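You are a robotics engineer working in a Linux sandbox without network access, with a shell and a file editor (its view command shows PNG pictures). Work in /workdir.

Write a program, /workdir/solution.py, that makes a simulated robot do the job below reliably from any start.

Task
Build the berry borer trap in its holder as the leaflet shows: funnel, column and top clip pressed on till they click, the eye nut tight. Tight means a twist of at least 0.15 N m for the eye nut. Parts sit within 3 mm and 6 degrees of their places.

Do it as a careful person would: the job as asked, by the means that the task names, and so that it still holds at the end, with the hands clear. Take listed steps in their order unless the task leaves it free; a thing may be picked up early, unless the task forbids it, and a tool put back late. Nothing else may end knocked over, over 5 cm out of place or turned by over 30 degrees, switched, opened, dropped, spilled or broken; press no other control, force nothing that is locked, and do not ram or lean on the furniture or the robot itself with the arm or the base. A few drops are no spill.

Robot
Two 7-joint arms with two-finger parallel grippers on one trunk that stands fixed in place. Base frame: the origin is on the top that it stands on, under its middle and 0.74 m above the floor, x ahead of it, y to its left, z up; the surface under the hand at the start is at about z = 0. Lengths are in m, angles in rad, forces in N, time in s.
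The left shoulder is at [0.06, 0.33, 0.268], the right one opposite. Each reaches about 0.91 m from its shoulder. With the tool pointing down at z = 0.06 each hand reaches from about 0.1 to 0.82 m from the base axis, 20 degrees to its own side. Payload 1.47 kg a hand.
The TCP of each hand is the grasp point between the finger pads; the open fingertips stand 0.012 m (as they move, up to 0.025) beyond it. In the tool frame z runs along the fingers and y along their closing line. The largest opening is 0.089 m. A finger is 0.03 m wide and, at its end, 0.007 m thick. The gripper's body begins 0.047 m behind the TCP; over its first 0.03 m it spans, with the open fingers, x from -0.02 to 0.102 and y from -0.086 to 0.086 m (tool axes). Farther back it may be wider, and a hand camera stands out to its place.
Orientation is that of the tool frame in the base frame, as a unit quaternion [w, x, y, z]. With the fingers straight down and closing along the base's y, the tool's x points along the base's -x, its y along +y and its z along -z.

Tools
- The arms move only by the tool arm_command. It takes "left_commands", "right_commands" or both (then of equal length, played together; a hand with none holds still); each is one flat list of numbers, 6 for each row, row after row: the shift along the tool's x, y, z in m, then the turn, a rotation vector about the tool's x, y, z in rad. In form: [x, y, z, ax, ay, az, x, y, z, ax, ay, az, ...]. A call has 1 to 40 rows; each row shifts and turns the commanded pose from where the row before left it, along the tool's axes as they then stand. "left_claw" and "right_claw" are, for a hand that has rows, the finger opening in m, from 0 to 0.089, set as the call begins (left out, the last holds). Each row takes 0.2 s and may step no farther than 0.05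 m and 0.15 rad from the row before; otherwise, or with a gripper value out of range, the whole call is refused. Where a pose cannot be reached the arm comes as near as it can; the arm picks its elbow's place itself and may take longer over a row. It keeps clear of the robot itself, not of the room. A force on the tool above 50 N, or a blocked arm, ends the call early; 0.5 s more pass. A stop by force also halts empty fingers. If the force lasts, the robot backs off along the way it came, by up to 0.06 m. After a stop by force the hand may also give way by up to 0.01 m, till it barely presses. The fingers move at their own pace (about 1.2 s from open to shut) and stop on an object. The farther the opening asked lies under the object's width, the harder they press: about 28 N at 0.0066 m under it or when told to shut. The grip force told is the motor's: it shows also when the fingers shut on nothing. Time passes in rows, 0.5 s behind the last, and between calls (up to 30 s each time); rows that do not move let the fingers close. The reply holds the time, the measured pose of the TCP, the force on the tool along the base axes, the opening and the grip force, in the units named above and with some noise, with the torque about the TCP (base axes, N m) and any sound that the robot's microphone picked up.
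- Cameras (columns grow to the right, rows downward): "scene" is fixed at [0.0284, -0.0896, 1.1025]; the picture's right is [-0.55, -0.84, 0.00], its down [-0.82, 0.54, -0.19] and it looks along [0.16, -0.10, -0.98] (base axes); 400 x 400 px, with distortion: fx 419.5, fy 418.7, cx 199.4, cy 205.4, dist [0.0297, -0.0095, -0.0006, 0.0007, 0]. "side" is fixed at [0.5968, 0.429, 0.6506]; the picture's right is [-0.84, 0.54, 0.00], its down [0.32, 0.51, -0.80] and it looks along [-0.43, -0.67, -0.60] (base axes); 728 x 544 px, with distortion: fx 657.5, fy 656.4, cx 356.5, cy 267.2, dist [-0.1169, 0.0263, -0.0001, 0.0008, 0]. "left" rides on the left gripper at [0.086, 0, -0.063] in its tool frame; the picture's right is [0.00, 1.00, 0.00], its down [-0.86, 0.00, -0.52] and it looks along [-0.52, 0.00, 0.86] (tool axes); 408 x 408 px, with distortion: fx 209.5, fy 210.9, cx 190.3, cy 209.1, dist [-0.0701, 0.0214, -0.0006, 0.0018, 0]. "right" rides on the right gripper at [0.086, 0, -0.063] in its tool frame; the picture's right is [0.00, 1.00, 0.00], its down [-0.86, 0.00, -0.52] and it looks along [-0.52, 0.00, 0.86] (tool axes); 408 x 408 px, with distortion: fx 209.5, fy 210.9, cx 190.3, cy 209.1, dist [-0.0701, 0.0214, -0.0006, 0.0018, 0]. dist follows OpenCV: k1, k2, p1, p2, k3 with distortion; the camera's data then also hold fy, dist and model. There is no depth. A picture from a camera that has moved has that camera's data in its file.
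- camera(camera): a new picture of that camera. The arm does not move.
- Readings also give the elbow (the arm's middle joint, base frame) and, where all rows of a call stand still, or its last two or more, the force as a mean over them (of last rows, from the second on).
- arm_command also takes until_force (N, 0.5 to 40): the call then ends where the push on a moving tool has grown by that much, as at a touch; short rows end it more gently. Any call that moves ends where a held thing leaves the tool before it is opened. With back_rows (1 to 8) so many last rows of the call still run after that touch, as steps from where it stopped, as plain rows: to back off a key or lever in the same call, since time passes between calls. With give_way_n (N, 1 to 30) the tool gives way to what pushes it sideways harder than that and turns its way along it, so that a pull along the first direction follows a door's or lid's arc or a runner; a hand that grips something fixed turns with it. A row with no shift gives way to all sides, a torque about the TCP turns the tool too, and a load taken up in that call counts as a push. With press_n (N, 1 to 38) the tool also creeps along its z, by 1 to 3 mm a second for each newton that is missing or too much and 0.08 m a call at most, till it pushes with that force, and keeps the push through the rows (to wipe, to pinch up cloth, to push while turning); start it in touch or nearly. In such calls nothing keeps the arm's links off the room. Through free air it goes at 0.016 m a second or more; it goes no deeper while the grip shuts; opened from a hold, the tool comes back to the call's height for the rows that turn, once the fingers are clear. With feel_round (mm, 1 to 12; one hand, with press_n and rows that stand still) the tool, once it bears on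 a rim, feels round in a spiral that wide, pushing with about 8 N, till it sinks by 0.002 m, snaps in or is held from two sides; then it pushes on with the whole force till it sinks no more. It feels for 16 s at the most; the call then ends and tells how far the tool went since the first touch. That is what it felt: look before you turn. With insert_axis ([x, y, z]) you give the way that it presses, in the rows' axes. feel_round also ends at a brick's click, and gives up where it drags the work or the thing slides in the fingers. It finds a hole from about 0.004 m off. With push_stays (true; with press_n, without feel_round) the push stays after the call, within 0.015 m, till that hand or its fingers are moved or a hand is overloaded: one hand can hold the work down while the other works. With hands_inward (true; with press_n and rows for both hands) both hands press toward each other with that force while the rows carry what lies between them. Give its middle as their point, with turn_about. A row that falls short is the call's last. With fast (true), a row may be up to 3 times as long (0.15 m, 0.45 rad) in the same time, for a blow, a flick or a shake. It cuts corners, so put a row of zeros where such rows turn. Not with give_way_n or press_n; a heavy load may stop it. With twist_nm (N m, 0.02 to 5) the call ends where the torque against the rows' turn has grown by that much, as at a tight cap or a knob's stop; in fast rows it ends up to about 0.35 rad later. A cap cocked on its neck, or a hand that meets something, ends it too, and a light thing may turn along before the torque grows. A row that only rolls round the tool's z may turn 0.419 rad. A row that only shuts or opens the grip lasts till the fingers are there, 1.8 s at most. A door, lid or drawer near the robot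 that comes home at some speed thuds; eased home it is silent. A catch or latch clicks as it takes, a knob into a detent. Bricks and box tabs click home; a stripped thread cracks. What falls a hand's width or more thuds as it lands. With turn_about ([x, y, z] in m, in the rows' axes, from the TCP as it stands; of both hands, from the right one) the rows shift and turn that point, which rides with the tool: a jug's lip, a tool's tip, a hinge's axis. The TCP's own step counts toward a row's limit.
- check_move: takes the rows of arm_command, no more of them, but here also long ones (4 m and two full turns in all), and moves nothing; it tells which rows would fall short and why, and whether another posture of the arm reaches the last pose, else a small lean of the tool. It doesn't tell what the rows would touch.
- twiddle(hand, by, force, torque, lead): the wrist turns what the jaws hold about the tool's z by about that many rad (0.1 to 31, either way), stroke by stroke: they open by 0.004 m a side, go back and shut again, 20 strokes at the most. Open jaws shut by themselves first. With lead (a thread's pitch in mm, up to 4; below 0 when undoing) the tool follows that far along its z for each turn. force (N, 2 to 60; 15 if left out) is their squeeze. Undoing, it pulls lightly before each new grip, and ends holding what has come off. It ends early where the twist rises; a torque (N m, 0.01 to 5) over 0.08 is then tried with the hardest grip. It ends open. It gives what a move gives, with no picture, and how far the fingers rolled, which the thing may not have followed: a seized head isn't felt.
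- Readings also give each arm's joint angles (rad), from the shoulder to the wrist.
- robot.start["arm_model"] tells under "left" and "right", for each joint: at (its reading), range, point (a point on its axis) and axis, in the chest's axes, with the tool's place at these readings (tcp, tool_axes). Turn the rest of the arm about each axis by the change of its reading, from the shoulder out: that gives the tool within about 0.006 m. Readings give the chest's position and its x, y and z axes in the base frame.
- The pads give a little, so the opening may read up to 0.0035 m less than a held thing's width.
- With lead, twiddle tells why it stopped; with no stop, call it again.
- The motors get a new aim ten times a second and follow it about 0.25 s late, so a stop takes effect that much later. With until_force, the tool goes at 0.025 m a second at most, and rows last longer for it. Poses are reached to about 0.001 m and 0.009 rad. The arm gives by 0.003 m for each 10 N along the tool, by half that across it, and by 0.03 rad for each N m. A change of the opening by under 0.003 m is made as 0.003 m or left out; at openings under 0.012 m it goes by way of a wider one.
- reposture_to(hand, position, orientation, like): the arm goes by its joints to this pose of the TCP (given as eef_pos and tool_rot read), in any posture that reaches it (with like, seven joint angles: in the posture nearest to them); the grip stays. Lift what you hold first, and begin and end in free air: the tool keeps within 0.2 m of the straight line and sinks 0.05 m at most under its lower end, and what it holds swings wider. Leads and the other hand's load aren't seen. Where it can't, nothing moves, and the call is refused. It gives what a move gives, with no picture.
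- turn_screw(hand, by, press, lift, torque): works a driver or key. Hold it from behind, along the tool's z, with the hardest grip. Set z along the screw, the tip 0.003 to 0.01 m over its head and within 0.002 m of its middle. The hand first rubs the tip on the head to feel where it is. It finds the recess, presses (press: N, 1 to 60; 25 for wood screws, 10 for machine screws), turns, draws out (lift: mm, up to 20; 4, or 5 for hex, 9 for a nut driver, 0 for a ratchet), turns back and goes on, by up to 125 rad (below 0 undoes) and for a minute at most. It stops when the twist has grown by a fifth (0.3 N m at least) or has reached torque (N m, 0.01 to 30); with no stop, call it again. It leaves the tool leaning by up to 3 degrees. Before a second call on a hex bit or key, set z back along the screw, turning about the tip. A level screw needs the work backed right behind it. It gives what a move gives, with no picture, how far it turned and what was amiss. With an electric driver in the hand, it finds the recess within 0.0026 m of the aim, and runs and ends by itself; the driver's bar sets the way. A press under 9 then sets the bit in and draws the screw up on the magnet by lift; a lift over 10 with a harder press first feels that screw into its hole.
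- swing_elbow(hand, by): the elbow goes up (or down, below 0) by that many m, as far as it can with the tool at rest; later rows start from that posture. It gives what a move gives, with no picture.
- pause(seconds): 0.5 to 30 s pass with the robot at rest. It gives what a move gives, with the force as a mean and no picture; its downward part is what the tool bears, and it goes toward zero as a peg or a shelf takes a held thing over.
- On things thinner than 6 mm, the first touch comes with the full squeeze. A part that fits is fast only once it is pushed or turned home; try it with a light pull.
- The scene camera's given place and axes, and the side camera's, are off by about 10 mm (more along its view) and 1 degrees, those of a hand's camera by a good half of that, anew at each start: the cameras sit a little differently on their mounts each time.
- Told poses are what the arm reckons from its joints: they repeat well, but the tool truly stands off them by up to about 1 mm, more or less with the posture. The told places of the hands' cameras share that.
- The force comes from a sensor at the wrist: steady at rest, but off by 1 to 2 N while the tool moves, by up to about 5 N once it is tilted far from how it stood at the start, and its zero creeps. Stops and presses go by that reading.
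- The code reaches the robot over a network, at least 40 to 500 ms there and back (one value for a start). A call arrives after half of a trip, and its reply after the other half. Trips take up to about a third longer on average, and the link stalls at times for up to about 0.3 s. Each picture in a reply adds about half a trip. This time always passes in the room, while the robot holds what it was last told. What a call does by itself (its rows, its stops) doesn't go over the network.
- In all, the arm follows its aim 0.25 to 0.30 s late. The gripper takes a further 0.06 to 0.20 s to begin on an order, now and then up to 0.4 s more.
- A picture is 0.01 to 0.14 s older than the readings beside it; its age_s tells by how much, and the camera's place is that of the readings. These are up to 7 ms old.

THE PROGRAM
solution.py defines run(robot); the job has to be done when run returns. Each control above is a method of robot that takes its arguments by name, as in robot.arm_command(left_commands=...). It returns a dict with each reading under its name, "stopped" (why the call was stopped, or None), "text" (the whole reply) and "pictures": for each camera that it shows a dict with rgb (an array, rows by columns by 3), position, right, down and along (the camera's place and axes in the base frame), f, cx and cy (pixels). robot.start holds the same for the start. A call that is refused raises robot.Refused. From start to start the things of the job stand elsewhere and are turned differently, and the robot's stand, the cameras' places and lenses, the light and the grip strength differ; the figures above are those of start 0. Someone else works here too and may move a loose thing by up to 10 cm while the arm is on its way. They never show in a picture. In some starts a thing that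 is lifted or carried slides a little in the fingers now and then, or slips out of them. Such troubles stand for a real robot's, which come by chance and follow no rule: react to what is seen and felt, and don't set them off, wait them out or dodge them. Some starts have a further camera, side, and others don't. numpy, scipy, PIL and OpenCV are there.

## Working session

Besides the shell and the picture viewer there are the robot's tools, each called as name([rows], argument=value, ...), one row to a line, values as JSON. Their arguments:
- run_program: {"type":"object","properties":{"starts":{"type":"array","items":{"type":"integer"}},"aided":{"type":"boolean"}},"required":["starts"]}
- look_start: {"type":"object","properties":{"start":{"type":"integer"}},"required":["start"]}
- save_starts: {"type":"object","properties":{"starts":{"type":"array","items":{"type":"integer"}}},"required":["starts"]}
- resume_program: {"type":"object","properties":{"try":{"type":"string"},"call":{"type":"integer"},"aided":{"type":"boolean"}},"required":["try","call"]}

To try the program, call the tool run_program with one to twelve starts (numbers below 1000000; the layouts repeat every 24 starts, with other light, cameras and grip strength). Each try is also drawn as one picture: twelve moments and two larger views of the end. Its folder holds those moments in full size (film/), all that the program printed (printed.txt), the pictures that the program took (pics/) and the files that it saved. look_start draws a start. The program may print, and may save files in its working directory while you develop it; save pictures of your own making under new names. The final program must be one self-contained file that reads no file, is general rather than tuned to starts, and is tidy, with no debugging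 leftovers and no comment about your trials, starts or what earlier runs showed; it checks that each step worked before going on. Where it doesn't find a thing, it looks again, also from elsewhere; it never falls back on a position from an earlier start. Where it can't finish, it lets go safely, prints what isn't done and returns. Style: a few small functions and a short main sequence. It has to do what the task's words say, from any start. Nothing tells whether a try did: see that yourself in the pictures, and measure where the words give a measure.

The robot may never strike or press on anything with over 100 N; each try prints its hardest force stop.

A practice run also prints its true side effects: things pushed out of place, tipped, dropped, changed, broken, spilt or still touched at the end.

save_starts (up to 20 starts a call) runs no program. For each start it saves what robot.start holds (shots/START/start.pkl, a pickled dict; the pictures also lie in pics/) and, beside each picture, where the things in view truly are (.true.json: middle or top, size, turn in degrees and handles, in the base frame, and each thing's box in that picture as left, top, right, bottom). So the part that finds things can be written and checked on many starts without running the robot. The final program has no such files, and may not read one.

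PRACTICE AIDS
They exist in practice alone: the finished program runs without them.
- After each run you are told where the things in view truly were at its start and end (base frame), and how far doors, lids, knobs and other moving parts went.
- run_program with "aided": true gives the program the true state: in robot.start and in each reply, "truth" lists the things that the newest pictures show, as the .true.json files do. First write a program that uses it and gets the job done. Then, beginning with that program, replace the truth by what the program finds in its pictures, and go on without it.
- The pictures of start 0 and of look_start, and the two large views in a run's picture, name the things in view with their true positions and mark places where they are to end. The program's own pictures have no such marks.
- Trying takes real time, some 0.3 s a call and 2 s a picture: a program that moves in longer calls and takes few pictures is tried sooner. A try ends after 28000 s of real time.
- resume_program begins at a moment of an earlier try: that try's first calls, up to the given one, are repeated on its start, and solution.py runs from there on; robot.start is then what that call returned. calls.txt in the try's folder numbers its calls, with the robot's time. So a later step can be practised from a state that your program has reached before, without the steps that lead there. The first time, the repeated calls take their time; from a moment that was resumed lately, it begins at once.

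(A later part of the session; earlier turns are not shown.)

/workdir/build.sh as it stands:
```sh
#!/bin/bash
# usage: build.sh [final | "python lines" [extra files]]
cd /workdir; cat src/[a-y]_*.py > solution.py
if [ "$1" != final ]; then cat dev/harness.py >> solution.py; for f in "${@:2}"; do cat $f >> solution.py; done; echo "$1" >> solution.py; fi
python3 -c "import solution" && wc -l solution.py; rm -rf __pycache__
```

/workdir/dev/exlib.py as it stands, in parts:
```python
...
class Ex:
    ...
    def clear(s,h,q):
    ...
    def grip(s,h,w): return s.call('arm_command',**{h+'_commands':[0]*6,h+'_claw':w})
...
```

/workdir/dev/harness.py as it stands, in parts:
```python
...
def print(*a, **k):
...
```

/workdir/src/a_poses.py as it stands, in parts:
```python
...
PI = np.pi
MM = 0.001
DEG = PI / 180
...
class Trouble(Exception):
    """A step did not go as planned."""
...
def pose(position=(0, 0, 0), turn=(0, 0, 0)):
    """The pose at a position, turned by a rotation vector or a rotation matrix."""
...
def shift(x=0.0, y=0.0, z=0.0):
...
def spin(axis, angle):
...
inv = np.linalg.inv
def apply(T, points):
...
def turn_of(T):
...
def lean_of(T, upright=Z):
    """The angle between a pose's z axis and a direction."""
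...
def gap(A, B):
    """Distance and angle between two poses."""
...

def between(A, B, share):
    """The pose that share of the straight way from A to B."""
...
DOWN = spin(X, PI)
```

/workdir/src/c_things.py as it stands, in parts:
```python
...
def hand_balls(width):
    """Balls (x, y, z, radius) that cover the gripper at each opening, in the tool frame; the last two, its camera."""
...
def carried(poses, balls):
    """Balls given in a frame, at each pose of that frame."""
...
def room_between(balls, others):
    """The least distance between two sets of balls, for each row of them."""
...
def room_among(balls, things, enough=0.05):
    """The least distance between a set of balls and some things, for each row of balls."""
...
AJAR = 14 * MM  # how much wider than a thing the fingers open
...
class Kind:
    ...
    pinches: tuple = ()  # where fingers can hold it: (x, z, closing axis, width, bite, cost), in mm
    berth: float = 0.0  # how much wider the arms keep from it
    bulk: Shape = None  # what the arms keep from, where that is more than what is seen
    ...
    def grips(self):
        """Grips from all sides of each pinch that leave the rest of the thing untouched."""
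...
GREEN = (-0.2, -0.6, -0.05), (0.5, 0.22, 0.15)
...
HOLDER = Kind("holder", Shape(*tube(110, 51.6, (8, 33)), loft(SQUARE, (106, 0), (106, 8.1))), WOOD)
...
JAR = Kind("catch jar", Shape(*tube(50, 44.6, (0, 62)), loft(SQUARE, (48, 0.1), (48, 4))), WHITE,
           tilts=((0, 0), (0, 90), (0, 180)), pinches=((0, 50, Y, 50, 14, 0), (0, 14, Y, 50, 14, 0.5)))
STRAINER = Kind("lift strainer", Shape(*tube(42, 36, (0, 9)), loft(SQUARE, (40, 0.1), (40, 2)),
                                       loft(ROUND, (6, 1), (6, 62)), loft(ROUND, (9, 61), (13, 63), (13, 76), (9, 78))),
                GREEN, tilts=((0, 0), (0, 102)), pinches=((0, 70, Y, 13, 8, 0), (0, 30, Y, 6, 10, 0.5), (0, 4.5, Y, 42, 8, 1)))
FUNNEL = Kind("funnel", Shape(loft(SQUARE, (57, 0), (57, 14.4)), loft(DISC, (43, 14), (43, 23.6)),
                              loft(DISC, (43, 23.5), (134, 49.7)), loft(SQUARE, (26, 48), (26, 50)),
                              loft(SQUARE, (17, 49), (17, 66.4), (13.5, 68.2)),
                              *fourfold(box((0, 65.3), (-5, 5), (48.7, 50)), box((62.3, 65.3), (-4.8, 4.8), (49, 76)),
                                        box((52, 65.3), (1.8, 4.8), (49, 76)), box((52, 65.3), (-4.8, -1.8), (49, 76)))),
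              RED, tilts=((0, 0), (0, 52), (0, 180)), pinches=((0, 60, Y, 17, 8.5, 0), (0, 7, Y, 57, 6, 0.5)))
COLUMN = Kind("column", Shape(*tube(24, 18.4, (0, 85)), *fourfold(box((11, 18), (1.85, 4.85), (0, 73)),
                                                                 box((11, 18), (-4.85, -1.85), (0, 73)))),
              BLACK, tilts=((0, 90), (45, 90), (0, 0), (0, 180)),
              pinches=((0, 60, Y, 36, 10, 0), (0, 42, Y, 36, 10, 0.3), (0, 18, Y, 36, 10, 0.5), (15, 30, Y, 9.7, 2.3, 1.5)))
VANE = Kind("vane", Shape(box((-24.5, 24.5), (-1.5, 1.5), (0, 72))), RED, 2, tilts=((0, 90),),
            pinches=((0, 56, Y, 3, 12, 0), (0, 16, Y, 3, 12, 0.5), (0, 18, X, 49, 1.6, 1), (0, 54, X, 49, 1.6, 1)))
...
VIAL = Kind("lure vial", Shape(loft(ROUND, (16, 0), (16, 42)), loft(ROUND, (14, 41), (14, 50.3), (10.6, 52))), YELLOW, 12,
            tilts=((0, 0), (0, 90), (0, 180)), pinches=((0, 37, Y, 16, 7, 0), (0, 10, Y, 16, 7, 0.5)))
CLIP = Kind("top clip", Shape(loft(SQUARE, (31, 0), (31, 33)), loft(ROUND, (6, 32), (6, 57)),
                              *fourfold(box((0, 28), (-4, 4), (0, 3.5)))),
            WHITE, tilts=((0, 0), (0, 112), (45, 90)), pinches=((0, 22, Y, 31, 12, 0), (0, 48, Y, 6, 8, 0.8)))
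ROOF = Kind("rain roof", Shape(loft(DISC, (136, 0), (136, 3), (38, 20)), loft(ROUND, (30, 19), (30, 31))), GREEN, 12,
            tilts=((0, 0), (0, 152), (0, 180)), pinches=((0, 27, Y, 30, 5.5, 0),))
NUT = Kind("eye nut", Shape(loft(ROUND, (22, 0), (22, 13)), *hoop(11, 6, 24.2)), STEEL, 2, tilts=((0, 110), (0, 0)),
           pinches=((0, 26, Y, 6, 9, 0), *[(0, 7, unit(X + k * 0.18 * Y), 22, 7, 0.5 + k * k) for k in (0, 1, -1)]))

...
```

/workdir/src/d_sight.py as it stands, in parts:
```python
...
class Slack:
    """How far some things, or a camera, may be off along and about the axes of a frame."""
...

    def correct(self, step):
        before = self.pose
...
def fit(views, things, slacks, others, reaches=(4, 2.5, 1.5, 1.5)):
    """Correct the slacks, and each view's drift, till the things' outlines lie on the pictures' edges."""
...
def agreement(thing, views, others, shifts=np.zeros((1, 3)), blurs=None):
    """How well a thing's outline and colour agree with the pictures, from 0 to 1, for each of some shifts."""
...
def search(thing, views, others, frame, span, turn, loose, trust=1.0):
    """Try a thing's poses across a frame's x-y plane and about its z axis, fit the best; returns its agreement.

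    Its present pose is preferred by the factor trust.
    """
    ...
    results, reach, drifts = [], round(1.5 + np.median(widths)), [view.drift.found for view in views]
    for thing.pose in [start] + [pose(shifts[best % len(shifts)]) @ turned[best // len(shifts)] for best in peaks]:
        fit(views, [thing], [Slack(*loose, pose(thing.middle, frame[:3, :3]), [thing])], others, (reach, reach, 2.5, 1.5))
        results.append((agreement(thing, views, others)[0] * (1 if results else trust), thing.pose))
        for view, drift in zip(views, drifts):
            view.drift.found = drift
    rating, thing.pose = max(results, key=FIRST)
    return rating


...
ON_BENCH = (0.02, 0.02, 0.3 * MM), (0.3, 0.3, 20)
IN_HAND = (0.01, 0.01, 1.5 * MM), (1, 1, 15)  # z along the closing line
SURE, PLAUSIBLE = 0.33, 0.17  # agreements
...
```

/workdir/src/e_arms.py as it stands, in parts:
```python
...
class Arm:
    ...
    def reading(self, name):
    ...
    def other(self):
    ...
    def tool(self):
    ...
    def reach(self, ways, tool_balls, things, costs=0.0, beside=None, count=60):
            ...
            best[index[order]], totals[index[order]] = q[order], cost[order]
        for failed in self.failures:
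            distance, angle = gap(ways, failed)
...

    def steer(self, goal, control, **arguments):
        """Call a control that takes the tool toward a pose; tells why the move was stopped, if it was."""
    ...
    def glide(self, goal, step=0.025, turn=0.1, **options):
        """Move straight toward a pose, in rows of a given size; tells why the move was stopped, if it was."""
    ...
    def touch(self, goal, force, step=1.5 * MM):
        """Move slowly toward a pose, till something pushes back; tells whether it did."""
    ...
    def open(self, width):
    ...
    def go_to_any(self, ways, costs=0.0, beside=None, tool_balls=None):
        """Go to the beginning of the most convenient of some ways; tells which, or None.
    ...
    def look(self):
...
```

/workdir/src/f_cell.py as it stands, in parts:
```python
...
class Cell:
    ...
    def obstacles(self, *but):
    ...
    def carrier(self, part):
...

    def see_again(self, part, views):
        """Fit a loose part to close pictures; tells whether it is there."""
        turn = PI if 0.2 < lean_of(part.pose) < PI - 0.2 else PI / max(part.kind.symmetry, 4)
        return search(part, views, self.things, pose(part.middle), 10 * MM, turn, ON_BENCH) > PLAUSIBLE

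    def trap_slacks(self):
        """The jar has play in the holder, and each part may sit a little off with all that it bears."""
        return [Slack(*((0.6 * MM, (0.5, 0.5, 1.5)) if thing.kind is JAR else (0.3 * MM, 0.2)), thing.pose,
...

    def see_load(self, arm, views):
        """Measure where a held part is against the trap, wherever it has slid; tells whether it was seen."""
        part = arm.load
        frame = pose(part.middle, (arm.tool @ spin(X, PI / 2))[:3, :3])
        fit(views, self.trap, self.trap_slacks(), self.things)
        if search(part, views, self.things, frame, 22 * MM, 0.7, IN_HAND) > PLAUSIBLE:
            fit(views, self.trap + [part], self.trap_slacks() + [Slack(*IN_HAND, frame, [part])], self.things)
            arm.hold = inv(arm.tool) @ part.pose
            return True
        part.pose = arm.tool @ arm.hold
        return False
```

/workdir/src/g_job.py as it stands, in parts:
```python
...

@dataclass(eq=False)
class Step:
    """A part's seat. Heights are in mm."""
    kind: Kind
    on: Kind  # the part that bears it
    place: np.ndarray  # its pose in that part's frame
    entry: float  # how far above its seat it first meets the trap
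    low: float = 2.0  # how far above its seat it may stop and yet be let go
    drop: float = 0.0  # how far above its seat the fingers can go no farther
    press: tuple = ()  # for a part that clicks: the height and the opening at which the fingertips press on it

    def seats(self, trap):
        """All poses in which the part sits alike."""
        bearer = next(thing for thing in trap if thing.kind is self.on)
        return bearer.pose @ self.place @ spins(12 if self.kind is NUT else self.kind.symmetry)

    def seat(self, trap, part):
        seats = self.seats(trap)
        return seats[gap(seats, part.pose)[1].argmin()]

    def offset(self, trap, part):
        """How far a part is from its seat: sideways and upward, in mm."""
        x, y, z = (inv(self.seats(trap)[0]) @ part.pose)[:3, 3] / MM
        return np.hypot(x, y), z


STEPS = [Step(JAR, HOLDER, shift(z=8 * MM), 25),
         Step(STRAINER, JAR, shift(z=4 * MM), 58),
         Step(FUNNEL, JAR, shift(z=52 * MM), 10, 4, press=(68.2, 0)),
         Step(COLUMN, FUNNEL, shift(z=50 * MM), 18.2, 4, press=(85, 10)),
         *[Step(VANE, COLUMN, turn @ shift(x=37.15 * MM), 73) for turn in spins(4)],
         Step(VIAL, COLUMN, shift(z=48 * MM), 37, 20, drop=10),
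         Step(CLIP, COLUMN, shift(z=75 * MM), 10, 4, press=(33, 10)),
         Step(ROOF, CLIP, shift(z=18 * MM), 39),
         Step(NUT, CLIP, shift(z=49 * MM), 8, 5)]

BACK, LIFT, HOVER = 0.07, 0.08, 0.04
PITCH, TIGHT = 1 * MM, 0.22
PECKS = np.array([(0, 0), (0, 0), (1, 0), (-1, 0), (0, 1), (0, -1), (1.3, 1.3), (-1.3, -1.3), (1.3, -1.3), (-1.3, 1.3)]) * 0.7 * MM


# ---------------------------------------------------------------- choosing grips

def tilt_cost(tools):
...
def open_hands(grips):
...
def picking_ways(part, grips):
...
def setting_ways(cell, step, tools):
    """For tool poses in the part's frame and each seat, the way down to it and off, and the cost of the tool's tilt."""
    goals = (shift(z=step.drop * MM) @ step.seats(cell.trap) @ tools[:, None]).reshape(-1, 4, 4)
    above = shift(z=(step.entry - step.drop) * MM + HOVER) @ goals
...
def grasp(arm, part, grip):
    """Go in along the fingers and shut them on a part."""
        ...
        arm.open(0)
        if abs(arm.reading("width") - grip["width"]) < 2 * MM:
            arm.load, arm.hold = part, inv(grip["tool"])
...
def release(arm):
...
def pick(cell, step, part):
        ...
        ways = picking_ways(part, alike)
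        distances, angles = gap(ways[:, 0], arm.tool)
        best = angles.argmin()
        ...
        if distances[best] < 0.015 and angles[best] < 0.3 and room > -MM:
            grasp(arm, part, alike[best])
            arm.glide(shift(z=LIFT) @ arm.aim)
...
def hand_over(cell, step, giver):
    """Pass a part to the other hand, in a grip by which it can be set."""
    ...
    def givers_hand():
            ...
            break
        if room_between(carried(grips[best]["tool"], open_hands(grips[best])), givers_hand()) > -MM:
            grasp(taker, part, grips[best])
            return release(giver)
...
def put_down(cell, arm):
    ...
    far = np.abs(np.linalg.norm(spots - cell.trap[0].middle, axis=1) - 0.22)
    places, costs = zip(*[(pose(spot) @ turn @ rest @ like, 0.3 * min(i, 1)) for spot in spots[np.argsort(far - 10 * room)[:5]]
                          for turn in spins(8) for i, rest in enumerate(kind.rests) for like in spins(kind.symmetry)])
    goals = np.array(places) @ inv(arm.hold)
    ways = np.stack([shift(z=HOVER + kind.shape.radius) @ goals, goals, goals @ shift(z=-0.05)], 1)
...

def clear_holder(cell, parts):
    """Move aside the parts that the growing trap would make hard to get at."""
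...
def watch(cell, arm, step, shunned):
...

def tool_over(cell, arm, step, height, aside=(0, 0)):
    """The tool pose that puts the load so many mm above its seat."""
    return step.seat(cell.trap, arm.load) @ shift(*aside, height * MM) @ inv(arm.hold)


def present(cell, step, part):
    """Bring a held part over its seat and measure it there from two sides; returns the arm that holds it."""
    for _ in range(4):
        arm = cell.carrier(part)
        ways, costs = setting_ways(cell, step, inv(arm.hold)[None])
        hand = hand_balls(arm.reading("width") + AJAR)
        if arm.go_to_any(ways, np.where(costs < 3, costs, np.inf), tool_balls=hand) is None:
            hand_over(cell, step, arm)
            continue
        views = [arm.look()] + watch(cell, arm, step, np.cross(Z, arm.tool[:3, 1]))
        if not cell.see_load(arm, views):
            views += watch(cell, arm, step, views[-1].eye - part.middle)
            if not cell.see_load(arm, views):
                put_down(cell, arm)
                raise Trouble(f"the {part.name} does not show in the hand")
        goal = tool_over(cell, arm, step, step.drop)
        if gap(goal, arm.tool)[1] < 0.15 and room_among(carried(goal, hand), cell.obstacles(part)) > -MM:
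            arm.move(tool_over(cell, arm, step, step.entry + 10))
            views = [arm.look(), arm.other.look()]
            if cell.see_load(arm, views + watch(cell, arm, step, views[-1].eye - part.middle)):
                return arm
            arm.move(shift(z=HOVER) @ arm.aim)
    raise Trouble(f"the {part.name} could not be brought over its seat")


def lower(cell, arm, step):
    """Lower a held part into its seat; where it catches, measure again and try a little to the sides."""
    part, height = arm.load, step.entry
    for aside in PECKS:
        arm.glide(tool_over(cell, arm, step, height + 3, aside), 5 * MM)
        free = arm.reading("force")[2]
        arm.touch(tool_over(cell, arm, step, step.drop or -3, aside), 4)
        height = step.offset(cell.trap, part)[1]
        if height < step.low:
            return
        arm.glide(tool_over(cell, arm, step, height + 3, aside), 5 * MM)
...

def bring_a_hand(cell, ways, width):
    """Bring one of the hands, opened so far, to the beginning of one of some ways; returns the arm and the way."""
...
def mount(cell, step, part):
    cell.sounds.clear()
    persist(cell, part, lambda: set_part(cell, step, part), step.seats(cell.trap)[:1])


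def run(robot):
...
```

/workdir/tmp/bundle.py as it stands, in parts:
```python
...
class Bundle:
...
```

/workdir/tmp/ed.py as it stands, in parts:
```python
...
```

```bash
cd /workdir && export OMP_NUM_THREADS=1 OPENBLAS_NUM_THREADS=1 && cat > tmp/e.py <<'E'
exec(open('/workdir/tmp/ed.py').read())
# search: trusted start with a tight slack
sub(D,'''    Its present pose is preferred by the factor trust.''','''    Poses close to its present one are preferred by the factor trust.''')
between_(D,'    for thing.pose in [start] + [pose(shifts','        for view, drift in zip(views, drifts):','''    for thing.pose in [start] + [pose(shifts[best % len(shifts)]) @ turned[best // len(shifts)] for best in peaks]:
        slack = Slack(*loose, pose(thing.middle, frame[:3, :3]), [thing])
        if trust > 1 and not results:
            fit(views, [thing], [slack.narrowed()], others)
        else:
            fit(views, [thing], [slack], others, (reach, reach, 2.5, 1.5))
        results.append((agreement(thing, views, others)[0] * (1 if results else trust), thing.pose))
''')
sub(D,'''    def correct(self, step):''','''    def narrowed(self):
        """The slack that is left once the things have been measured."""
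        return Slack(np.minimum(self.spread[:3], MM), np.minimum(self.spread[3:] / DEG, 1.5), self.frame, self.things)

    def correct(self, step):''')
sub(F,'10 * MM, turn, ON_BENCH) > PLAUSIBLE','10 * MM, turn, ON_BENCH, trust=1.15) > PLAUSIBLE')
sub(F,'22 * MM, 0.7, IN_HAND) > PLAUSIBLE','22 * MM, 0.7, IN_HAND, trust=1.1) > PLAUSIBLE')
sub(F,'[Slack(*IN_HAND, frame, [part])]','[Slack(*IN_HAND, frame, [part]).narrowed()]')
E
python3 tmp/e.py; cat > tmp/redo.py <<'E'
# redo.py RUN... : refit recorded cases with the present code
exec(open('/workdir/tmp/sn.py').read())
def delta(A,B,k): return np.r_[(apply(B,k.shape.middle)-apply(A,k.shape.middle))@A[:3,:3]/MM,turn_of(inv(A)@B)/DEG].round(1)
kinds=sys.argv[1].split(',')
for run in sys.argv[2:]:
  for f in sorted(glob.glob(f'runs/{run}*/case*.pkl')):
    i=int(f[-7:-4]); r=f.split('/')[1]; d=pickle.load(open(f,'rb'))
    if d['kind'] not in kinds: continue
    d,cell,part,views=load_case(r,i,'before'); P=part.pose.copy(); old=d['after']['every'][d['after']['extra'][0]][1]
    ok=cell.see_again(part,views) if d['kind']=='again' else cell.see_load(cell.carrier(part),views)
    a,b=delta(P,old,part.kind),delta(P,part.pose,part.kind)
    if (np.abs(a-b)>[1,1,1,2,2,2]).any() or ok!=d['result']: print(r[4:],i,d['who'].split('set_part>')[-1][:18],part.name,len(views),d['result'],ok,a,b)
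E
python3 tmp/redo.py again,load 026
```

```text
start0 16 pick column 1 True True [ -0.2  -0.    0.3   0.2 180.    0. ] [-0.1 -0.   0.2 -0.  -0.   0. ]
start0 19 present column 2 True True [-1.3  0.5  0.1  0.3  0.3 -0.4] [-0.2  0.2 -0.3  0.4  0.1 -0.4]
start0 22 pick vane 1 True True [-2.   0.5 -0.  -0.   0.   0.2] [-0.   0.3  0.  -0.  -0.   0.2]
start0 26 pick vane 1 True True [-2.5  0.5  0.   0.   0.  -0. ] [-0.   0.3  0.  -0.   0.   0. ]
start0 30 pick vane 1 True True [-2.5  0.5  0.   0.   0.  -0.2] [-0.   0.3  0.   0.   0.  -0.1]
start0 34 pick vane 1 True True [-3.2  0.7  0.   0.  -0.   0.2] [-0.   0.4 -0.  -0.  -0.   0.1]
start0 38 pick lure vial 1 True True [-0.4  0.2 -0.  -0.   0.   9.1] [-0.2  0.  -0.  -0.   0.  -0. ]
start0 47 pick rain roof 1 True True [-0.8 -0.4 -0.1 -0.1 -0.  -6.8] [-0.4 -0.2 -0.  -0.1  0.   0.1]
start0 53 present eye nut 2 True True [-1.5  0.4  1.7  0.1 -1.5 -0. ] [-0.8  0.5  2.   0.1  2.1 -0. ]
start1 1 run>run>clear_hold lure vial 1 True True [ -0.7  -0.2   0.   -0.    0.  -14.6] [-0.2 -0.2  0.   0.  -0.   0. ]
start1 8 pick lift strainer 1 True True [-1.8  0.1 -0.   0.   0.  -0.4] [-0.7  0.1  0.  -0.   0.  -0.3]
start1 45 pick rain roof 1 True True [-0.7  0.2 -0.  -0.1 -0.  -6.8] [-0.3  0.1 -0.  -0.1  0.   0.1]
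start2 1 run>run>clear_hold lure vial 1 True True [ -0.3   0.3  -0.    0.    0.  -14.9] [-0.   0.1 -0.  -0.  -0.  -0. ]
start2 30 pick vane 1 True True [-4.   0.3  0.   0.  -0.  -0.1] [-0.   0.2  0.   0.  -0.  -0.1]
start2 43 pick rain roof 1 True True [-0.2  0.4 -0.1  0.  -0.   6.3] [-0.1  0.2 -0.1  0.  -0.  -0.1]
start2 47 pick eye nut 1 True True [-0.2  0.1  0.4 -0.   4.7 -1.7] [-0.2  0.1  0.2 -0.   0.3 -0.1]
start5 7 pick lift strainer 1 True True [-0.3 -2.  -0.   0.  -0.   0.3] [-0.2 -0.7  0.  -0.   0.   0.2]
start5 8 present lift strainer 2 True True [-0.4  3.  -0.3  0.   0.2  0.2] [-0.1 -0.7 -0.7 -0.2 -0.1 -0.1]
start5 21 pick vane 1 True True [-3.4  0.6  0.   0.   0.   0.1] [-0.1  0.3  0.   0.  -0.  -0. ]
start5 25 pick vane 1 True True [-3.   0.7 -0.   0.   0.   0.1] [-0.   0.4  0.   0.   0.   0.1]
start5 26 present vane 2 True True [ 0.7 -0.3 -1.7  0.2 -0.2 -0.1] [ 0.7 -0.3 -0.5  0.2 -0.2 -0.2]
start5 29 pick vane 1 True True [-3.1  0.5  0.  -0.   0.   0.3] [-0.   0.3  0.  -0.   0.   0.1]
start5 31 present vane 3 True True [-0.7  0.8  1.3  0.2 -1.   0.6] [-0.3  0.8 -0.5  0.2  0.3  0.5]
start5 32 lower vane 2 True True [36.9 -0.9 14.9  0.3 42.8 -1.8] [28.3 -0.5 12.3  0.4 39.9 -1.4]
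start5 33 lower vane 2 True True [ -1.5   0.8 -28.5  -0.2  44.5  -0.4] [ -3.    0.6 -25.2  -0.5  41.3  -0.5]
start5 35 lower vane 2 True True [-14.4   1.2 -18.4   1.   10.    1. ] [-12.6   1.2 -17.7   0.9  10.1   0.9]
start5 37 lower vane 2 True True [-2.1 -0.6 -1.9 -0.4  4.   1.1] [-0.  -0.4 -0.  -0.4  0.1  1.2]
start5 38 lower vane 2 True True [13.  -1.7 25.6  0.4 12.7  1. ] [12.9 -1.5 22.4  0.7 17.2  0.9]
start5 39 lower vane 2 True True [ 8.3 -0.8 -0.9 -0.9 -7.4  0.3] [ 0.  -0.5  0.   0.1 -0.1  0.1]
start5 40 lower vane 2 True True [-0.3 -0.4 -3.3  0.2  5.2  1.7] [-1.4 -0.4 -5.1  0.2  2.6  1.7]
start5 41 lower vane 2 True True [ 0.4 -0.4 -1.3 -1.  -6.4  0.9] [  0.4  -0.4  -2.   -1.1 -10.3   0.9]
start5 42 present>hand_over vane 2 True True [-22.1   2.9   5.8   4.3  39.5   1.1] [-23.2   3.    5.2   4.4  40.8   1. ]
start5 43 present>hand_over vane 2 False True [-0.1  0.1 -0.4  0.1  0.1 -0.1] [-0.  -0.4 -0.   0.   0.1  0.5]
start5 49 present vane 3 True True [ 0.3 -1.6  1.   0.3 -0.5  0.6] [-0.1  0.4  0.3 -0.3 -0.4 -0.7]
start5 52 present vane 2 True True [ 2.7  0.2 -3.7  0.2  0.1  0.4] [3.3 0.3 3.1 0.2 0.4 0.5]
start5 53 present vane 3 True True [ 0.5  0.   5.6  0.  -0.1 -0. ] [-10.8   0.4   5.9  -0.1   0.1   1.1]
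start5 56 pick lure vial 1 True True [ 2.2 -0.  -0.   0.  -0.  16.2] [ 1.1  0.  -0.   0.   0.  -0. ]
start5 57 present lure vial 2 True True [-1.4 -3.5  1.4 -1.8  1.2  0. ] [-1.7 -3.9 -0.4 -1.9  1.3  0. ]
start5 68 lower lure vial 2 True True [ -2.5  -3.7   3.1 -22.6  12.7  -0.2] [ -1.8  -2.4   3.3 -22.   12.6  -0.2]
start5 74 present lure vial 2 True True [-0.3 -1.3 -2.3  0.6  0.6 -0. ] [-0.2 -1.  -0.1 -0.2 -0.1 -0. ]
start5 81 pick rain roof 1 True True [ 1.6  0.9 -0.1 -0.   0.  -6.9] [ 0.9  0.4 -0.1 -0.   0.   0.1]
start5 82 pick rain roof 1 True True [ 0.2  0.2 -0.1 -0.   0.1  7.6] [ 0.1  0.1 -0.1 -0.   0.1  0. ]
start5 88 present>hand_over eye nut 2 True True [-1.7  1.4  2.6 -1.2  0.   0.1] [-0.5  1.3  0.4 -0.4 -0.1  0.1]
start5 89 present eye nut 2 True True [-1.7  0.2  3.4 -0.  -1.4 -0. ] [-3.5  0.7  4.6 -0.1 -7.4 -0.1]
start6 3 present catch jar 3 True True [ 1.9 -0.2  0.  -0.   0.6  0.6] [ 0.1 -0.  -0.3 -0.3  0.3  0.7]
start6 11 lower catch jar 2 True True [-0.4 -4.2  0.  -2.2 -0.3 -0.7] [ 0.3  0.   0.2 -0.1  0.2  0.1]
start6 12 lower catch jar 2 True True [ 0.2  3.8  0.7  1.7 -0.1 -0. ] [-0.5 -0.4  0.  -0.1  0.1 -1.3]
start6 15 present lift strainer 2 True True [-1.2 -0.6  1.  -0.1 -1.4  0.1] [ 0.1 -0.4 -0.4 -0.1 -0.3  0.2]
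start6 16 present lift strainer 3 True True [-3.2  0.3 -1.2  0.5  0.5  0.2] [-1.   0.5  0.3  0.1  0.8 -0.2]
start6 25 present column 3 True True [ 2.4  0.7  1.  -0.  -0.4 -0.4] [ 0.9 -0.8  0.2 -0.1 -0.2  0.3]
start6 28 present vane 2 True True [3.8 0.7 0.1 1.1 0.5 0.1] [ 3.9 -0.5  0.7 -0.8  0.5  0.5]
start6 30 lower vane 2 True True [16.6  0.7 11.2 -0.8 34.4  0.3] [ 0.1 -0.2 -0.   0.1 -0.  -0.3]
start6 31 lower vane 2 True True [ 12.6  -0.  -22.    0.1  34.2   1.3] [ 17.8  -0.  -15.1   0.3  24.4   1. ]
start6 32 lower vane 2 True True [-21.    0.5 -10.3   1.   14.    0.5] [-23.4   0.5 -11.6   1.   13.9   0.5]
start6 33 lower vane 2 True True [ 19.8  -0.4 -13.7   0.6  11.9  -0.4] [ 20.4  -0.5 -12.6   0.5  10.8  -0.5]
start6 34 lower vane 2 True True [ 2.8 -0.3 -1.8 -0.   0.1  0.1] [ 0.2 -0.5 -1.2 -0.2  0.6 -0.1]
start6 35 lower vane 2 True True [ -1.1  -0.4 -14.1  -0.2 -10.7   0.1] [ 0.  -0.1 -0.  -0.5  0.9  0.1]
start6 36 lower vane 2 True True [-15.4   1.4  17.1  -0.4 -33.9   0.5] [-13.6   1.3  18.4  -0.6 -34.    0.6]
start6 49 pick vane 1 True True [ 0.1  0.  -2.3  0.  -0.1 -0. ] [ 0.1 -0.  -1.  -0.  -0.  -0. ]
start6 50 present>hand_over vane 2 True True [ 0.8  1.7 -2.1  1.2  0.1  0.4] [ 1.1  1.  -0.6  0.5 -0.   0.3]
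start8 11 lower lift strainer 2 True True [ 13.9   0.  -19.    0.6  27.9  -0.2] [ 15.    0.  -19.6   0.6  28.   -0.3]
start8 13 lower lift strainer 2 True True [-3.3 -0.3  3.   0.4  0.8 -0.1] [ 0.4  0.1  0.   0.5 -0.7 -0.4]
start8 16 lower lift strainer 2 True True [-1.2  0.   1.6  0.4  4.5  0.1] [ 0.2  0.2 -0.2  0.5 -0.  -0.1]
start8 17 lower lift strainer 2 True True [-1.   0.2 -0.4 -0.6 -2.4  0.3] [ 0.1  0.1 -0.1 -0.6 -0.5  0.4]
start8 18 lower lift strainer 2 True True [-1.2 -0.2  1.3  0.   3.2  0.2] [ 0.1 -0.1 -0.2  0.2 -0.5  0.1]
start8 20 lower lift strainer 2 True True [ 19.6  -2.4 -20.3   0.6  27.7  -0.4] [ 0.  -0.3  0.3 -0.8 -0.2  0.4]
start8 22 present lift strainer 2 True True [ 0.6  0.4 -0.2 -0.7 -2.4  0.5] [ 0.1  0.5 -0.2 -0.5  0.1  0.4]
start8 33 pick vane 1 True True [ 1.4  0.1  0.  -0.1 -0.   0.3] [-0.   0.1  0.  -0.  -0.   0.3]
start8 37 pick vane 1 True True [-3.1  0.5  0.  -0.1  0.  -0. ] [ 0.1  0.2  0.  -0.1  0.  -0.4]
start8 45 pick vane 1 True True [-4.1  1.4  0.  -0.1 -0.   4.4] [ 0.1  0.1  0.  -0.1  0.  -0.1]
start8 49 pick lure vial 1 True True [-0.2 -0.6 -0.  -0.  -0.  15.8] [-0.1 -0.2 -0.   0.  -0.   0. ]
start8 57 pick rain roof 1 True True [-0.4  0.3 -0.1 -0.1 -0.1  6.2] [-0.2  0.2 -0.1 -0.  -0.1 -0.1]
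start8 62 pick eye nut 1 True True [-2.5 -0.7 -1.9  0.  -4.5  1.6] [-0.5 -0.2 -0.3 -0.   0.4 -0.2]
```

```bash
cd /workdir && export OMP_NUM_THREADS=1 OPENBLAS_NUM_THREADS=1 && cat > tmp/t.py <<'E'
exec(open('/workdir/tmp/sn.py').read())
FL=shift(z=.085)@DOWN
for run in ['019','020','022','026']:
  for r in sorted(glob.glob(f'runs/{run}*')):
    out=[]
    for f in sorted(glob.glob(f'{r}/case*.pkl')):
        i=int(f[-7:-4]); d=pickle.load(open(f,'rb'))
        if d['after']['every'][d['after']['extra'][0]][0]!='column' : continue
        d,cell,part,views=load_case(r[5:],i,'after'); R=[]
        for part.pose in (part.pose,part.pose@FL):
            fit(views,[part],[Slack(MM,1,pose(part.middle),[part])],cell.things,(2.5,1.5)); R.append(agreement(part,views,cell.things)[0])
        out.append(f"{d['kind'][:2]}{'H' if 'hand_over' in d['who'] else ''} {R[0]:.2f}/{R[0]/R[1]:.2f}")
    print(r,' | '.join(out))
E
python3 tmp/t.py; python3 tmp/cs.py 026_start8 10 11
```

```text
runs/019_start1 
runs/020_start1 ag 0.40/1.16 | loH 0.34/1.54 | lo 0.35/1.18 | lo 0.32/1.25 | se 0.15/1.10 | ag 0.14/1.22 | ag 0.04/1.22 | fi 0.31/1.08 | ag 0.05/0.97 | fi 0.28/1.52 | ag 0.04/0.94 | fi 0.39/1.54
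runs/020_start3 
runs/022_start3 ag 0.51/1.19 | ag 0.52/1.23 | lo 0.30/1.23 | lo 0.32/1.30 | se 0.22/1.13
runs/022_start5 ag 0.29/1.27 | lo 0.24/1.17 | lo 0.24/1.13 | se 0.22/1.06
runs/026_start0 ag 0.48/1.13 | ag 0.48/1.14 | loH 0.32/1.41 | lo 0.30/0.99 | lo 0.34/1.13 | se 0.22/1.11
runs/026_start1 ag 0.46/1.16 | loH 0.36/1.35 | lo 0.39/1.24 | lo 0.44/1.16 | se 0.26/1.06
runs/026_start2 ag 0.40/1.20 | lo 0.25/1.40 | lo 0.29/1.28 | se 0.23/1.06
runs/026_start5 ag 0.45/1.09 | lo 0.18/1.22 | lo 0.24/1.31 | se 0.25/0.91
runs/026_start6 ag 0.42/1.17 | loH 0.17/1.15 | lo 0.35/1.21 | lo 0.31/1.18 | se 0.20/1.04
runs/026_start8 ag 0.46/1.11 | lo 0.27/1.14 | lo 0.27/1.20 | se 0.23/1.11
```

View /tmp/a.png

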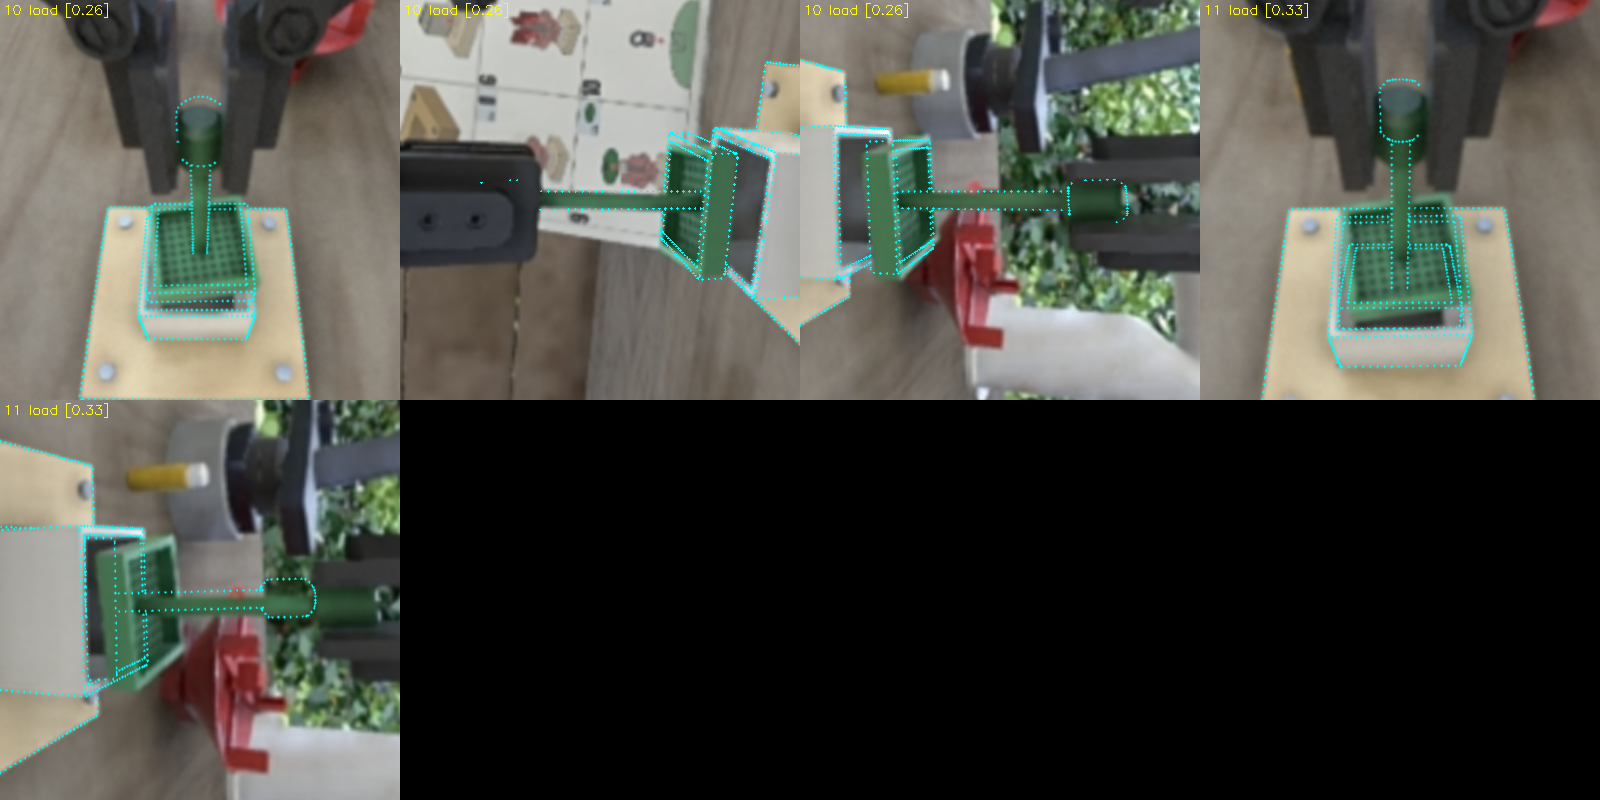

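```bash
cd /workdir && export OMP_NUM_THREADS=1 OPENBLAS_NUM_THREADS=1 && cat > tmp/e.py <<'E'
exec(open('/workdir/tmp/ed.py').read())
between_(F,'    def see_again(','    def trap_slacks','''    def see_again(self, part, views):
        """Fit a loose part to close pictures; tells whether it is there."""
        turn = PI if 0.2 < lean_of(part.pose) < PI - 0.2 else PI / max(part.kind.symmetry, 4)
        trust = 1 if part.kind is COLUMN else 1.15  # from afar, the column's ends look alike
        return search(part, views, self.things, pose(part.middle), 10 * MM, turn, ON_BENCH, trust) > PLAUSIBLE

''')
between_(F,'    def see_load(',None,'''    def see_load(self, arm, views):
        """Measure where a held part is against the trap, wherever it has slid; tells whether it was seen."""
        part = arm.load
        frame = pose(part.middle, (arm.tool @ spin(X, PI / 2))[:3, :3])
        fit(views, self.trap, self.trap_slacks(), self.things)
        rating = search(part, views, self.things, frame, 22 * MM, PI if part.kind is COLUMN else 0.7, IN_HAND, 1.15)
        if part.kind.rolls:
            rating = search(part, views, self.things, part.pose, 0, PI / part.kind.symmetry, (MM, (1, 1, 15)), 1.03)
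        if rating < PLAUSIBLE:
            part.pose = arm.tool @ arm.hold
            return False
        fit(views, self.trap + [part], self.trap_slacks() + [Slack(*IN_HAND, frame, [part]).narrowed()], self.things)
        arm.hold = inv(arm.tool) @ part.pose
        return True
''')
sub(C,'''    berth: float = 0.0''','''    rolls: bool = False  # whether it can roll about z between the fingers
    berth: float = 0.0''')
sub(C,'''                GREEN, tilts=((0, 0), (0, 102)), pinches=(''','''                GREEN, tilts=((0, 0), (0, 102)), rolls=True,
                pinches=(''')
sub(C,'''WHITE, tilts=((0, 0), (0, 112), (45, 90)), pinches=''','''WHITE, tilts=((0, 0), (0, 112), (45, 90)), rolls=True, pinches=''')
sub(C,'''tilts=((0, 110), (0, 0)),
           pinches=''','''tilts=((0, 110), (0, 0)), rolls=True,
           pinches=''')

between_(G,'@dataclass(eq=False)\nclass Step','# ---------------------------------------------------------------- choosing grips','''@dataclass(eq=False)
class Step:
    """A part's seat. Lengths are in mm."""
    kind: Kind
    on: Kind  # the part that bears it
    place: np.ndarray  # its pose in that part's frame
    entry: float  # how far above its seat it first meets the trap
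    low: float  # how far above its seat it may stop and yet be let go
    drop: float = 0.0  # how far above its seat the fingers can go no farther
    wide: float = 0.0  # how far outward it keeps till it enters
    press: tuple = ()  # for a part that clicks: the height and the opening at which the fingertips press on it

    def seats(self, trap, height=0.0, aside=(0, 0)):
        """All poses in which the part sits alike, or is alike so far off its seat."""
        bearer = next(thing for thing in trap if thing.kind is self.on)
        alike = spins(12 if self.kind is NUT else self.kind.symmetry)
        return bearer.pose @ self.place @ pose(np.r_[aside, height] * MM) @ alike

    def seat(self, trap, part, height=0.0, aside=(0, 0)):
        seats = self.seats(trap, height, aside)
        return seats[gap(seats, part.pose)[1].argmin()]

    def offset(self, trap, part):
        """How far a part is from its seat: sideways and upward."""
        x, y, z = (inv(self.seats(trap)[0]) @ part.pose)[:3, 3] / MM
        return np.hypot(x, y), z


STEPS = [Step(JAR, HOLDER, shift(z=8 * MM), entry=25, low=18),
         Step(STRAINER, JAR, shift(z=4 * MM), entry=58, low=30),
         Step(FUNNEL, JAR, shift(z=52 * MM), entry=10, low=6, press=(68.2, 0)),
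         Step(COLUMN, FUNNEL, shift(z=50 * MM), entry=18.2, low=10, press=(85, 10)),
         *[Step(VANE, COLUMN, turn @ shift(x=36.8 * MM), entry=73, low=20, wide=2.5) for turn in spins(4)],
         Step(VIAL, COLUMN, shift(z=48 * MM), entry=37, low=28, drop=14),
         Step(CLIP, COLUMN, shift(z=75 * MM), entry=10, low=6, press=(33, 10)),
         Step(ROOF, CLIP, shift(z=18 * MM), entry=39, low=8),
         Step(NUT, CLIP, shift(z=49 * MM), entry=8, low=5)]

BACK, LIFT, HOVER = 0.07, 0.08, 0.04
PITCH, TIGHT = 1 * MM, 0.22
PECKS = (0, 0), (0, 0.9), (0, -0.9), (-1, 0), (1, 0), (-0.9, 1.5), (-0.9, -1.5)  # mm


''')
sub(G,'''goals = (shift(z=step.drop * MM) @ step.seats(cell.trap) @ tools''','''goals = (step.seats(cell.trap, step.drop) @ tools''')
sub(G,'''        if abs(arm.reading("width") - grip["width"]) < 2 * MM:''','''        if max(grip["width"] - 3.5 * MM, MM) < arm.reading("width") < grip["width"] + 2.5 * MM:''')
between_(G,'        if room_between(carried(grips[best]["tool"], open_hands(grips[best]))','            grasp(taker','''        room = room_between(carried(grips[best]["tool"], open_hands(grips[best])), givers_hand())
        if is_near(picking_ways(part, grips)[best, 0], taker.tool) and room > -MM:
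''')
between_(G,'        distances, angles = gap(ways[:, 0], arm.tool)','            grasp(arm, part, alike[best])','''        best = gap(ways[:, 0], arm.tool)[1].argmin()
        room = room_among(carried(ways[best, 1], open_hands(alike[best])), cell.obstacles(part))
        if is_near(ways[best, 0], arm.tool) and room > -MM:
''')
sub(A,'''def between(A, B, share):''','''def is_near(A, B):
    """Whether a hand may go from one pose to another without a new plan."""
    distance, angle = gap(A, B)
    return distance < 0.02 and angle < 0.2


def between(A, B, share):''')
between_(G,'def tool_over(','def bring_a_hand','''def tool_over(cell, arm, step, height, aside=(0, 0)):
    """The tool pose that puts the load so many mm off its seat."""
    return step.seat(cell.trap, arm.load, height, aside) @ inv(arm.hold)


def present(cell, step, part):
    """Bring a held part over its seat and measure it there from several sides; returns the arm that holds it."""
    for _ in range(4):
        arm = cell.carrier(part)
        ways, costs = setting_ways(cell, step, inv(arm.hold)[None])
        hand = hand_balls(arm.reading("width") + AJAR)
        if arm.go_to_any(ways, np.where(costs + arm.doubts(ways) < 3, costs, np.inf), tool_balls=hand) is None:
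            hand_over(cell, step, arm)
            continue
        views = watch(cell, arm, step, np.cross(Z, arm.tool[:3, 1])) + [arm.look()]
        if not cell.see_load(arm, views):
            views += watch(cell, arm, step, views[0].eye - part.middle)
            if not cell.see_load(arm, views):
                put_down(cell, arm)
                raise Trouble(f"the {part.name} does not show in the hand")
        room = room_among(carried(tool_over(cell, arm, step, step.drop), hand), cell.obstacles(part))
        if is_near(tool_over(cell, arm, step, step.entry + HOVER / MM), arm.tool) and room > -MM:
            close = step.entry + 10, (step.wide, 0)
            arm.touch(tool_over(cell, arm, step, *close), 4, 5 * MM)
            views = [arm.other.look()]
            views += watch(cell, arm, step, views[0].eye - part.middle) + [arm.look()]
            if cell.see_load(arm, views) and gap(step.seat(cell.trap, part, *close), part.pose)[0] < 4 * MM:
                return arm
            arm.touch(shift(z=HOVER) @ arm.aim, 6, 5 * MM)
    raise Trouble(f"the {part.name} could not be brought over its seat")


def lower(cell, arm, step):
    """Lower a held part into its seat; where it catches, try a little to the sides."""
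    part, height = arm.load, step.entry
    for aside in PECKS:
        arm.touch(tool_over(cell, arm, step, height + 3, aside), 5)
        free = arm.reading("force")[2]
        arm.touch(tool_over(cell, arm, step, step.drop - 3, aside), 3)
        height = step.offset(cell.trap, part)[1]
        if height < step.low:
            return
        arm.touch(tool_over(cell, arm, step, height + 3, aside), 8)
        if step.kind is NUT and arm.reading("force")[2] < free - 1.4:  # it is on the thread: the trap hangs on it
            arm.glide(tool_over(cell, arm, step, height, aside))
            return
    arm.failures.append(tool_over(cell, arm, step, step.drop))
    arm.touch(tool_over(cell, arm, step, step.entry + 25), 8, 5 * MM)
    raise Trouble(f"the {part.name} catches {height:.0f} mm above its seat")


''')
between_(E,'        for failed in self.failures:','    def steer','''        return best, totals + costs + self.doubts(ways)

    def doubts(self, ways):
        """A cost for each way that is like one that has failed."""
        gaps = [gap(ways, failed) for failed in self.failures]
        return sum(2 * ((distance < 0.02) & (angle < 0.3)).any(1) for distance, angle in gaps)

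''')
between_(G,'    goals = np.array(places) @ inv(arm.hold)','def clear_holder','''    anyhow = [pose(spot + kind.shape.radius * Z) @ turn @ DOWN @ arm.hold for spot in spots for turn in spins(8)]
    goals = np.array([*places, *anyhow]) @ inv(arm.hold)
    ways = np.stack([shift(z=HOVER + kind.shape.radius) @ goals, goals, goals @ shift(z=-0.05)], 1)
    costs = tilt_cost(goals) + [*costs, *[4] * len(anyhow)]
    best = arm.go_to_any(ways, costs, tool_balls=hand_balls(arm.reading("width") + AJAR))
    if best is None:
        raise Trouble(f"there is no way to put the {part.name} down")
    arm.touch(shift(z=-0.06) @ goals[best], 3, 2.5 * MM)
    release(arm)
    part.pose = goals[best] @ arm.hold


''')
sub(G,'''    places, costs = zip(*[(pose(spot) @ turn @ rest @ like, 0.3 * min(i, 1)) for spot in spots[np.argsort(far - 10 * room)[:5]]
                          for turn in spins(8) for i, rest in enumerate(kind.rests) for like in spins(kind.symmetry)])''','''    spots = spots[np.argsort(far - 10 * room)[:5]]
    places, costs = zip(*[(pose(spot) @ turn @ rest @ like, 0.3 * min(i, 1)) for spot in spots for turn in spins(8)
                          for i, rest in enumerate(kind.rests) for like in spins(kind.symmetry)])''')
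sub(G,'''    cell.sounds.clear()
''','''    cell.sounds.clear()
    for arm in cell.arms:
        arm.failures.clear()
''')
E
python3 tmp/e.py; python3 tmp/redo.py load 026_start8 026_start0 | head -20; mkdir -p /tmp/fails; cat tmp/mockall.sh; ./build.sh ""
```

```text
start8 9 present lift strainer 2 True True [-0.4  0.1  0.6  0.3 -1.3  0.3] [-0.2 -0.2  0.5 -0.4 -2.5  9.2]
start8 10 present lift strainer 3 True True [ 0.1 -0.9  0.2  0.2  1.4  0.8] [ 0.4 -1.1 -0.1 -0.5 -0.9  8.9]
start8 11 lower lift strainer 2 True True [ 13.9   0.  -19.    0.6  27.9  -0.2] [ 0.7 -0.6 -0.6 -0.8 -1.9  8. ]
start8 13 lower lift strainer 2 True True [-3.3 -0.3  3.   0.4  0.8 -0.1] [ 0.  -0.9  1.1 -0.9  0.7 10.7]
start8 14 lower lift strainer 2 True True [ 0.3  0.1 -0.1 -0.2  0.1  0.2] [-0.3 -0.4  0.1 -0.8 -0.5 10.7]
start8 15 lower lift strainer 2 True True [ 5.7 -0.  -3.1  0.2 -5.  -0.1] [ 5.7 -0.5 -2.6 -2.  -3.5  9.3]
start8 16 lower lift strainer 2 True True [-1.2  0.   1.6  0.4  4.5  0.1] [ 0.1 -0.4  0.2 -1.5  1.4  9.7]
start8 17 lower lift strainer 2 True True [-1.   0.2 -0.4 -0.6 -2.4  0.3] [-0.4 -0.6 -0.4 -2.2 -0.3  8.6]
start8 18 lower lift strainer 2 True True [-1.2 -0.2  1.3  0.   3.2  0.2] [-0.3 -0.8  0.1 -1.2  0.3  9.2]
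start8 19 lower lift strainer 2 True True [ 2.  -0.  -2.1 -0.2 -3.2  0.5] [ 3.7 -0.7 -2.  -1.7 -3.6  8.5]
start8 20 lower lift strainer 2 True True [ 19.6  -2.4 -20.3   0.6  27.7  -0.4] [ 1.4 -0.6  0.3 -1.4 -1.   8.3]
start8 21 present lift strainer 2 True True [-25.3   1.7   9.6  -2.1 -25.6   1.2] [-25.    1.7   9.6  -3.7 -28.    8.2]
start8 22 present lift strainer 2 True True [ 0.6  0.4 -0.2 -0.7 -2.4  0.5] [ 0.5  0.6 -0.2 -0.5 -2.3  7.7]
start8 23 present lift strainer 3 True True [0.4 0.  0.4 0.2 0.8 2.5] [0.2 0.  0.3 0.5 0.  6.6]
start8 42 present vane 2 True True [-0.5  0.2 -2.9  0.1 -0.5 -0.1] [-0.4  0.  -0.2 -0.  -0.4  0.2]
start8 63 present>hand_over eye nut 2 True True [ 0.5 -0.   0.2 -1.6  0.1 -0.1] [ 0.5  0.   0.2 -1.1  0.2  3.8]
start0 19 present column 2 True True [-1.3  0.5  0.1  0.3  0.3 -0.4] [-0.2  0.2 -0.3  0.4  0.1 -0.4]
start0 53 present eye nut 2 True True [-1.5  0.4  1.7  0.1 -1.5 -0. ] [-0.9  0.5  2.   0.2  2.  -0.1]
start0 54 present eye nut 3 True True [ 0.3 -0.  -1.   0.3 -0.2 -0.1] [-0.1 -0.3 -0.6  0.3  0.2 -2.2]
cd /workdir; export OMP_NUM_THREADS=1 OPENBLAS_NUM_THREADS=1; rm -f /tmp/fails/*
python3 tmp/t1.py ${1:-0 1 2 3 52 5 6 7 8 9 10 11} > /tmp/m1.txt 2>&1 &
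python3 tmp/t1.py ${2:-12 13 14 15 16 17 18 19 20 21 22 23} > /tmp/m2.txt 2>&1; wait
cat /tmp/m1.txt /tmp/m2.txt | uniq -c | sed 's/^ *1 //' | cut -c1-420
1666 solution.py
```

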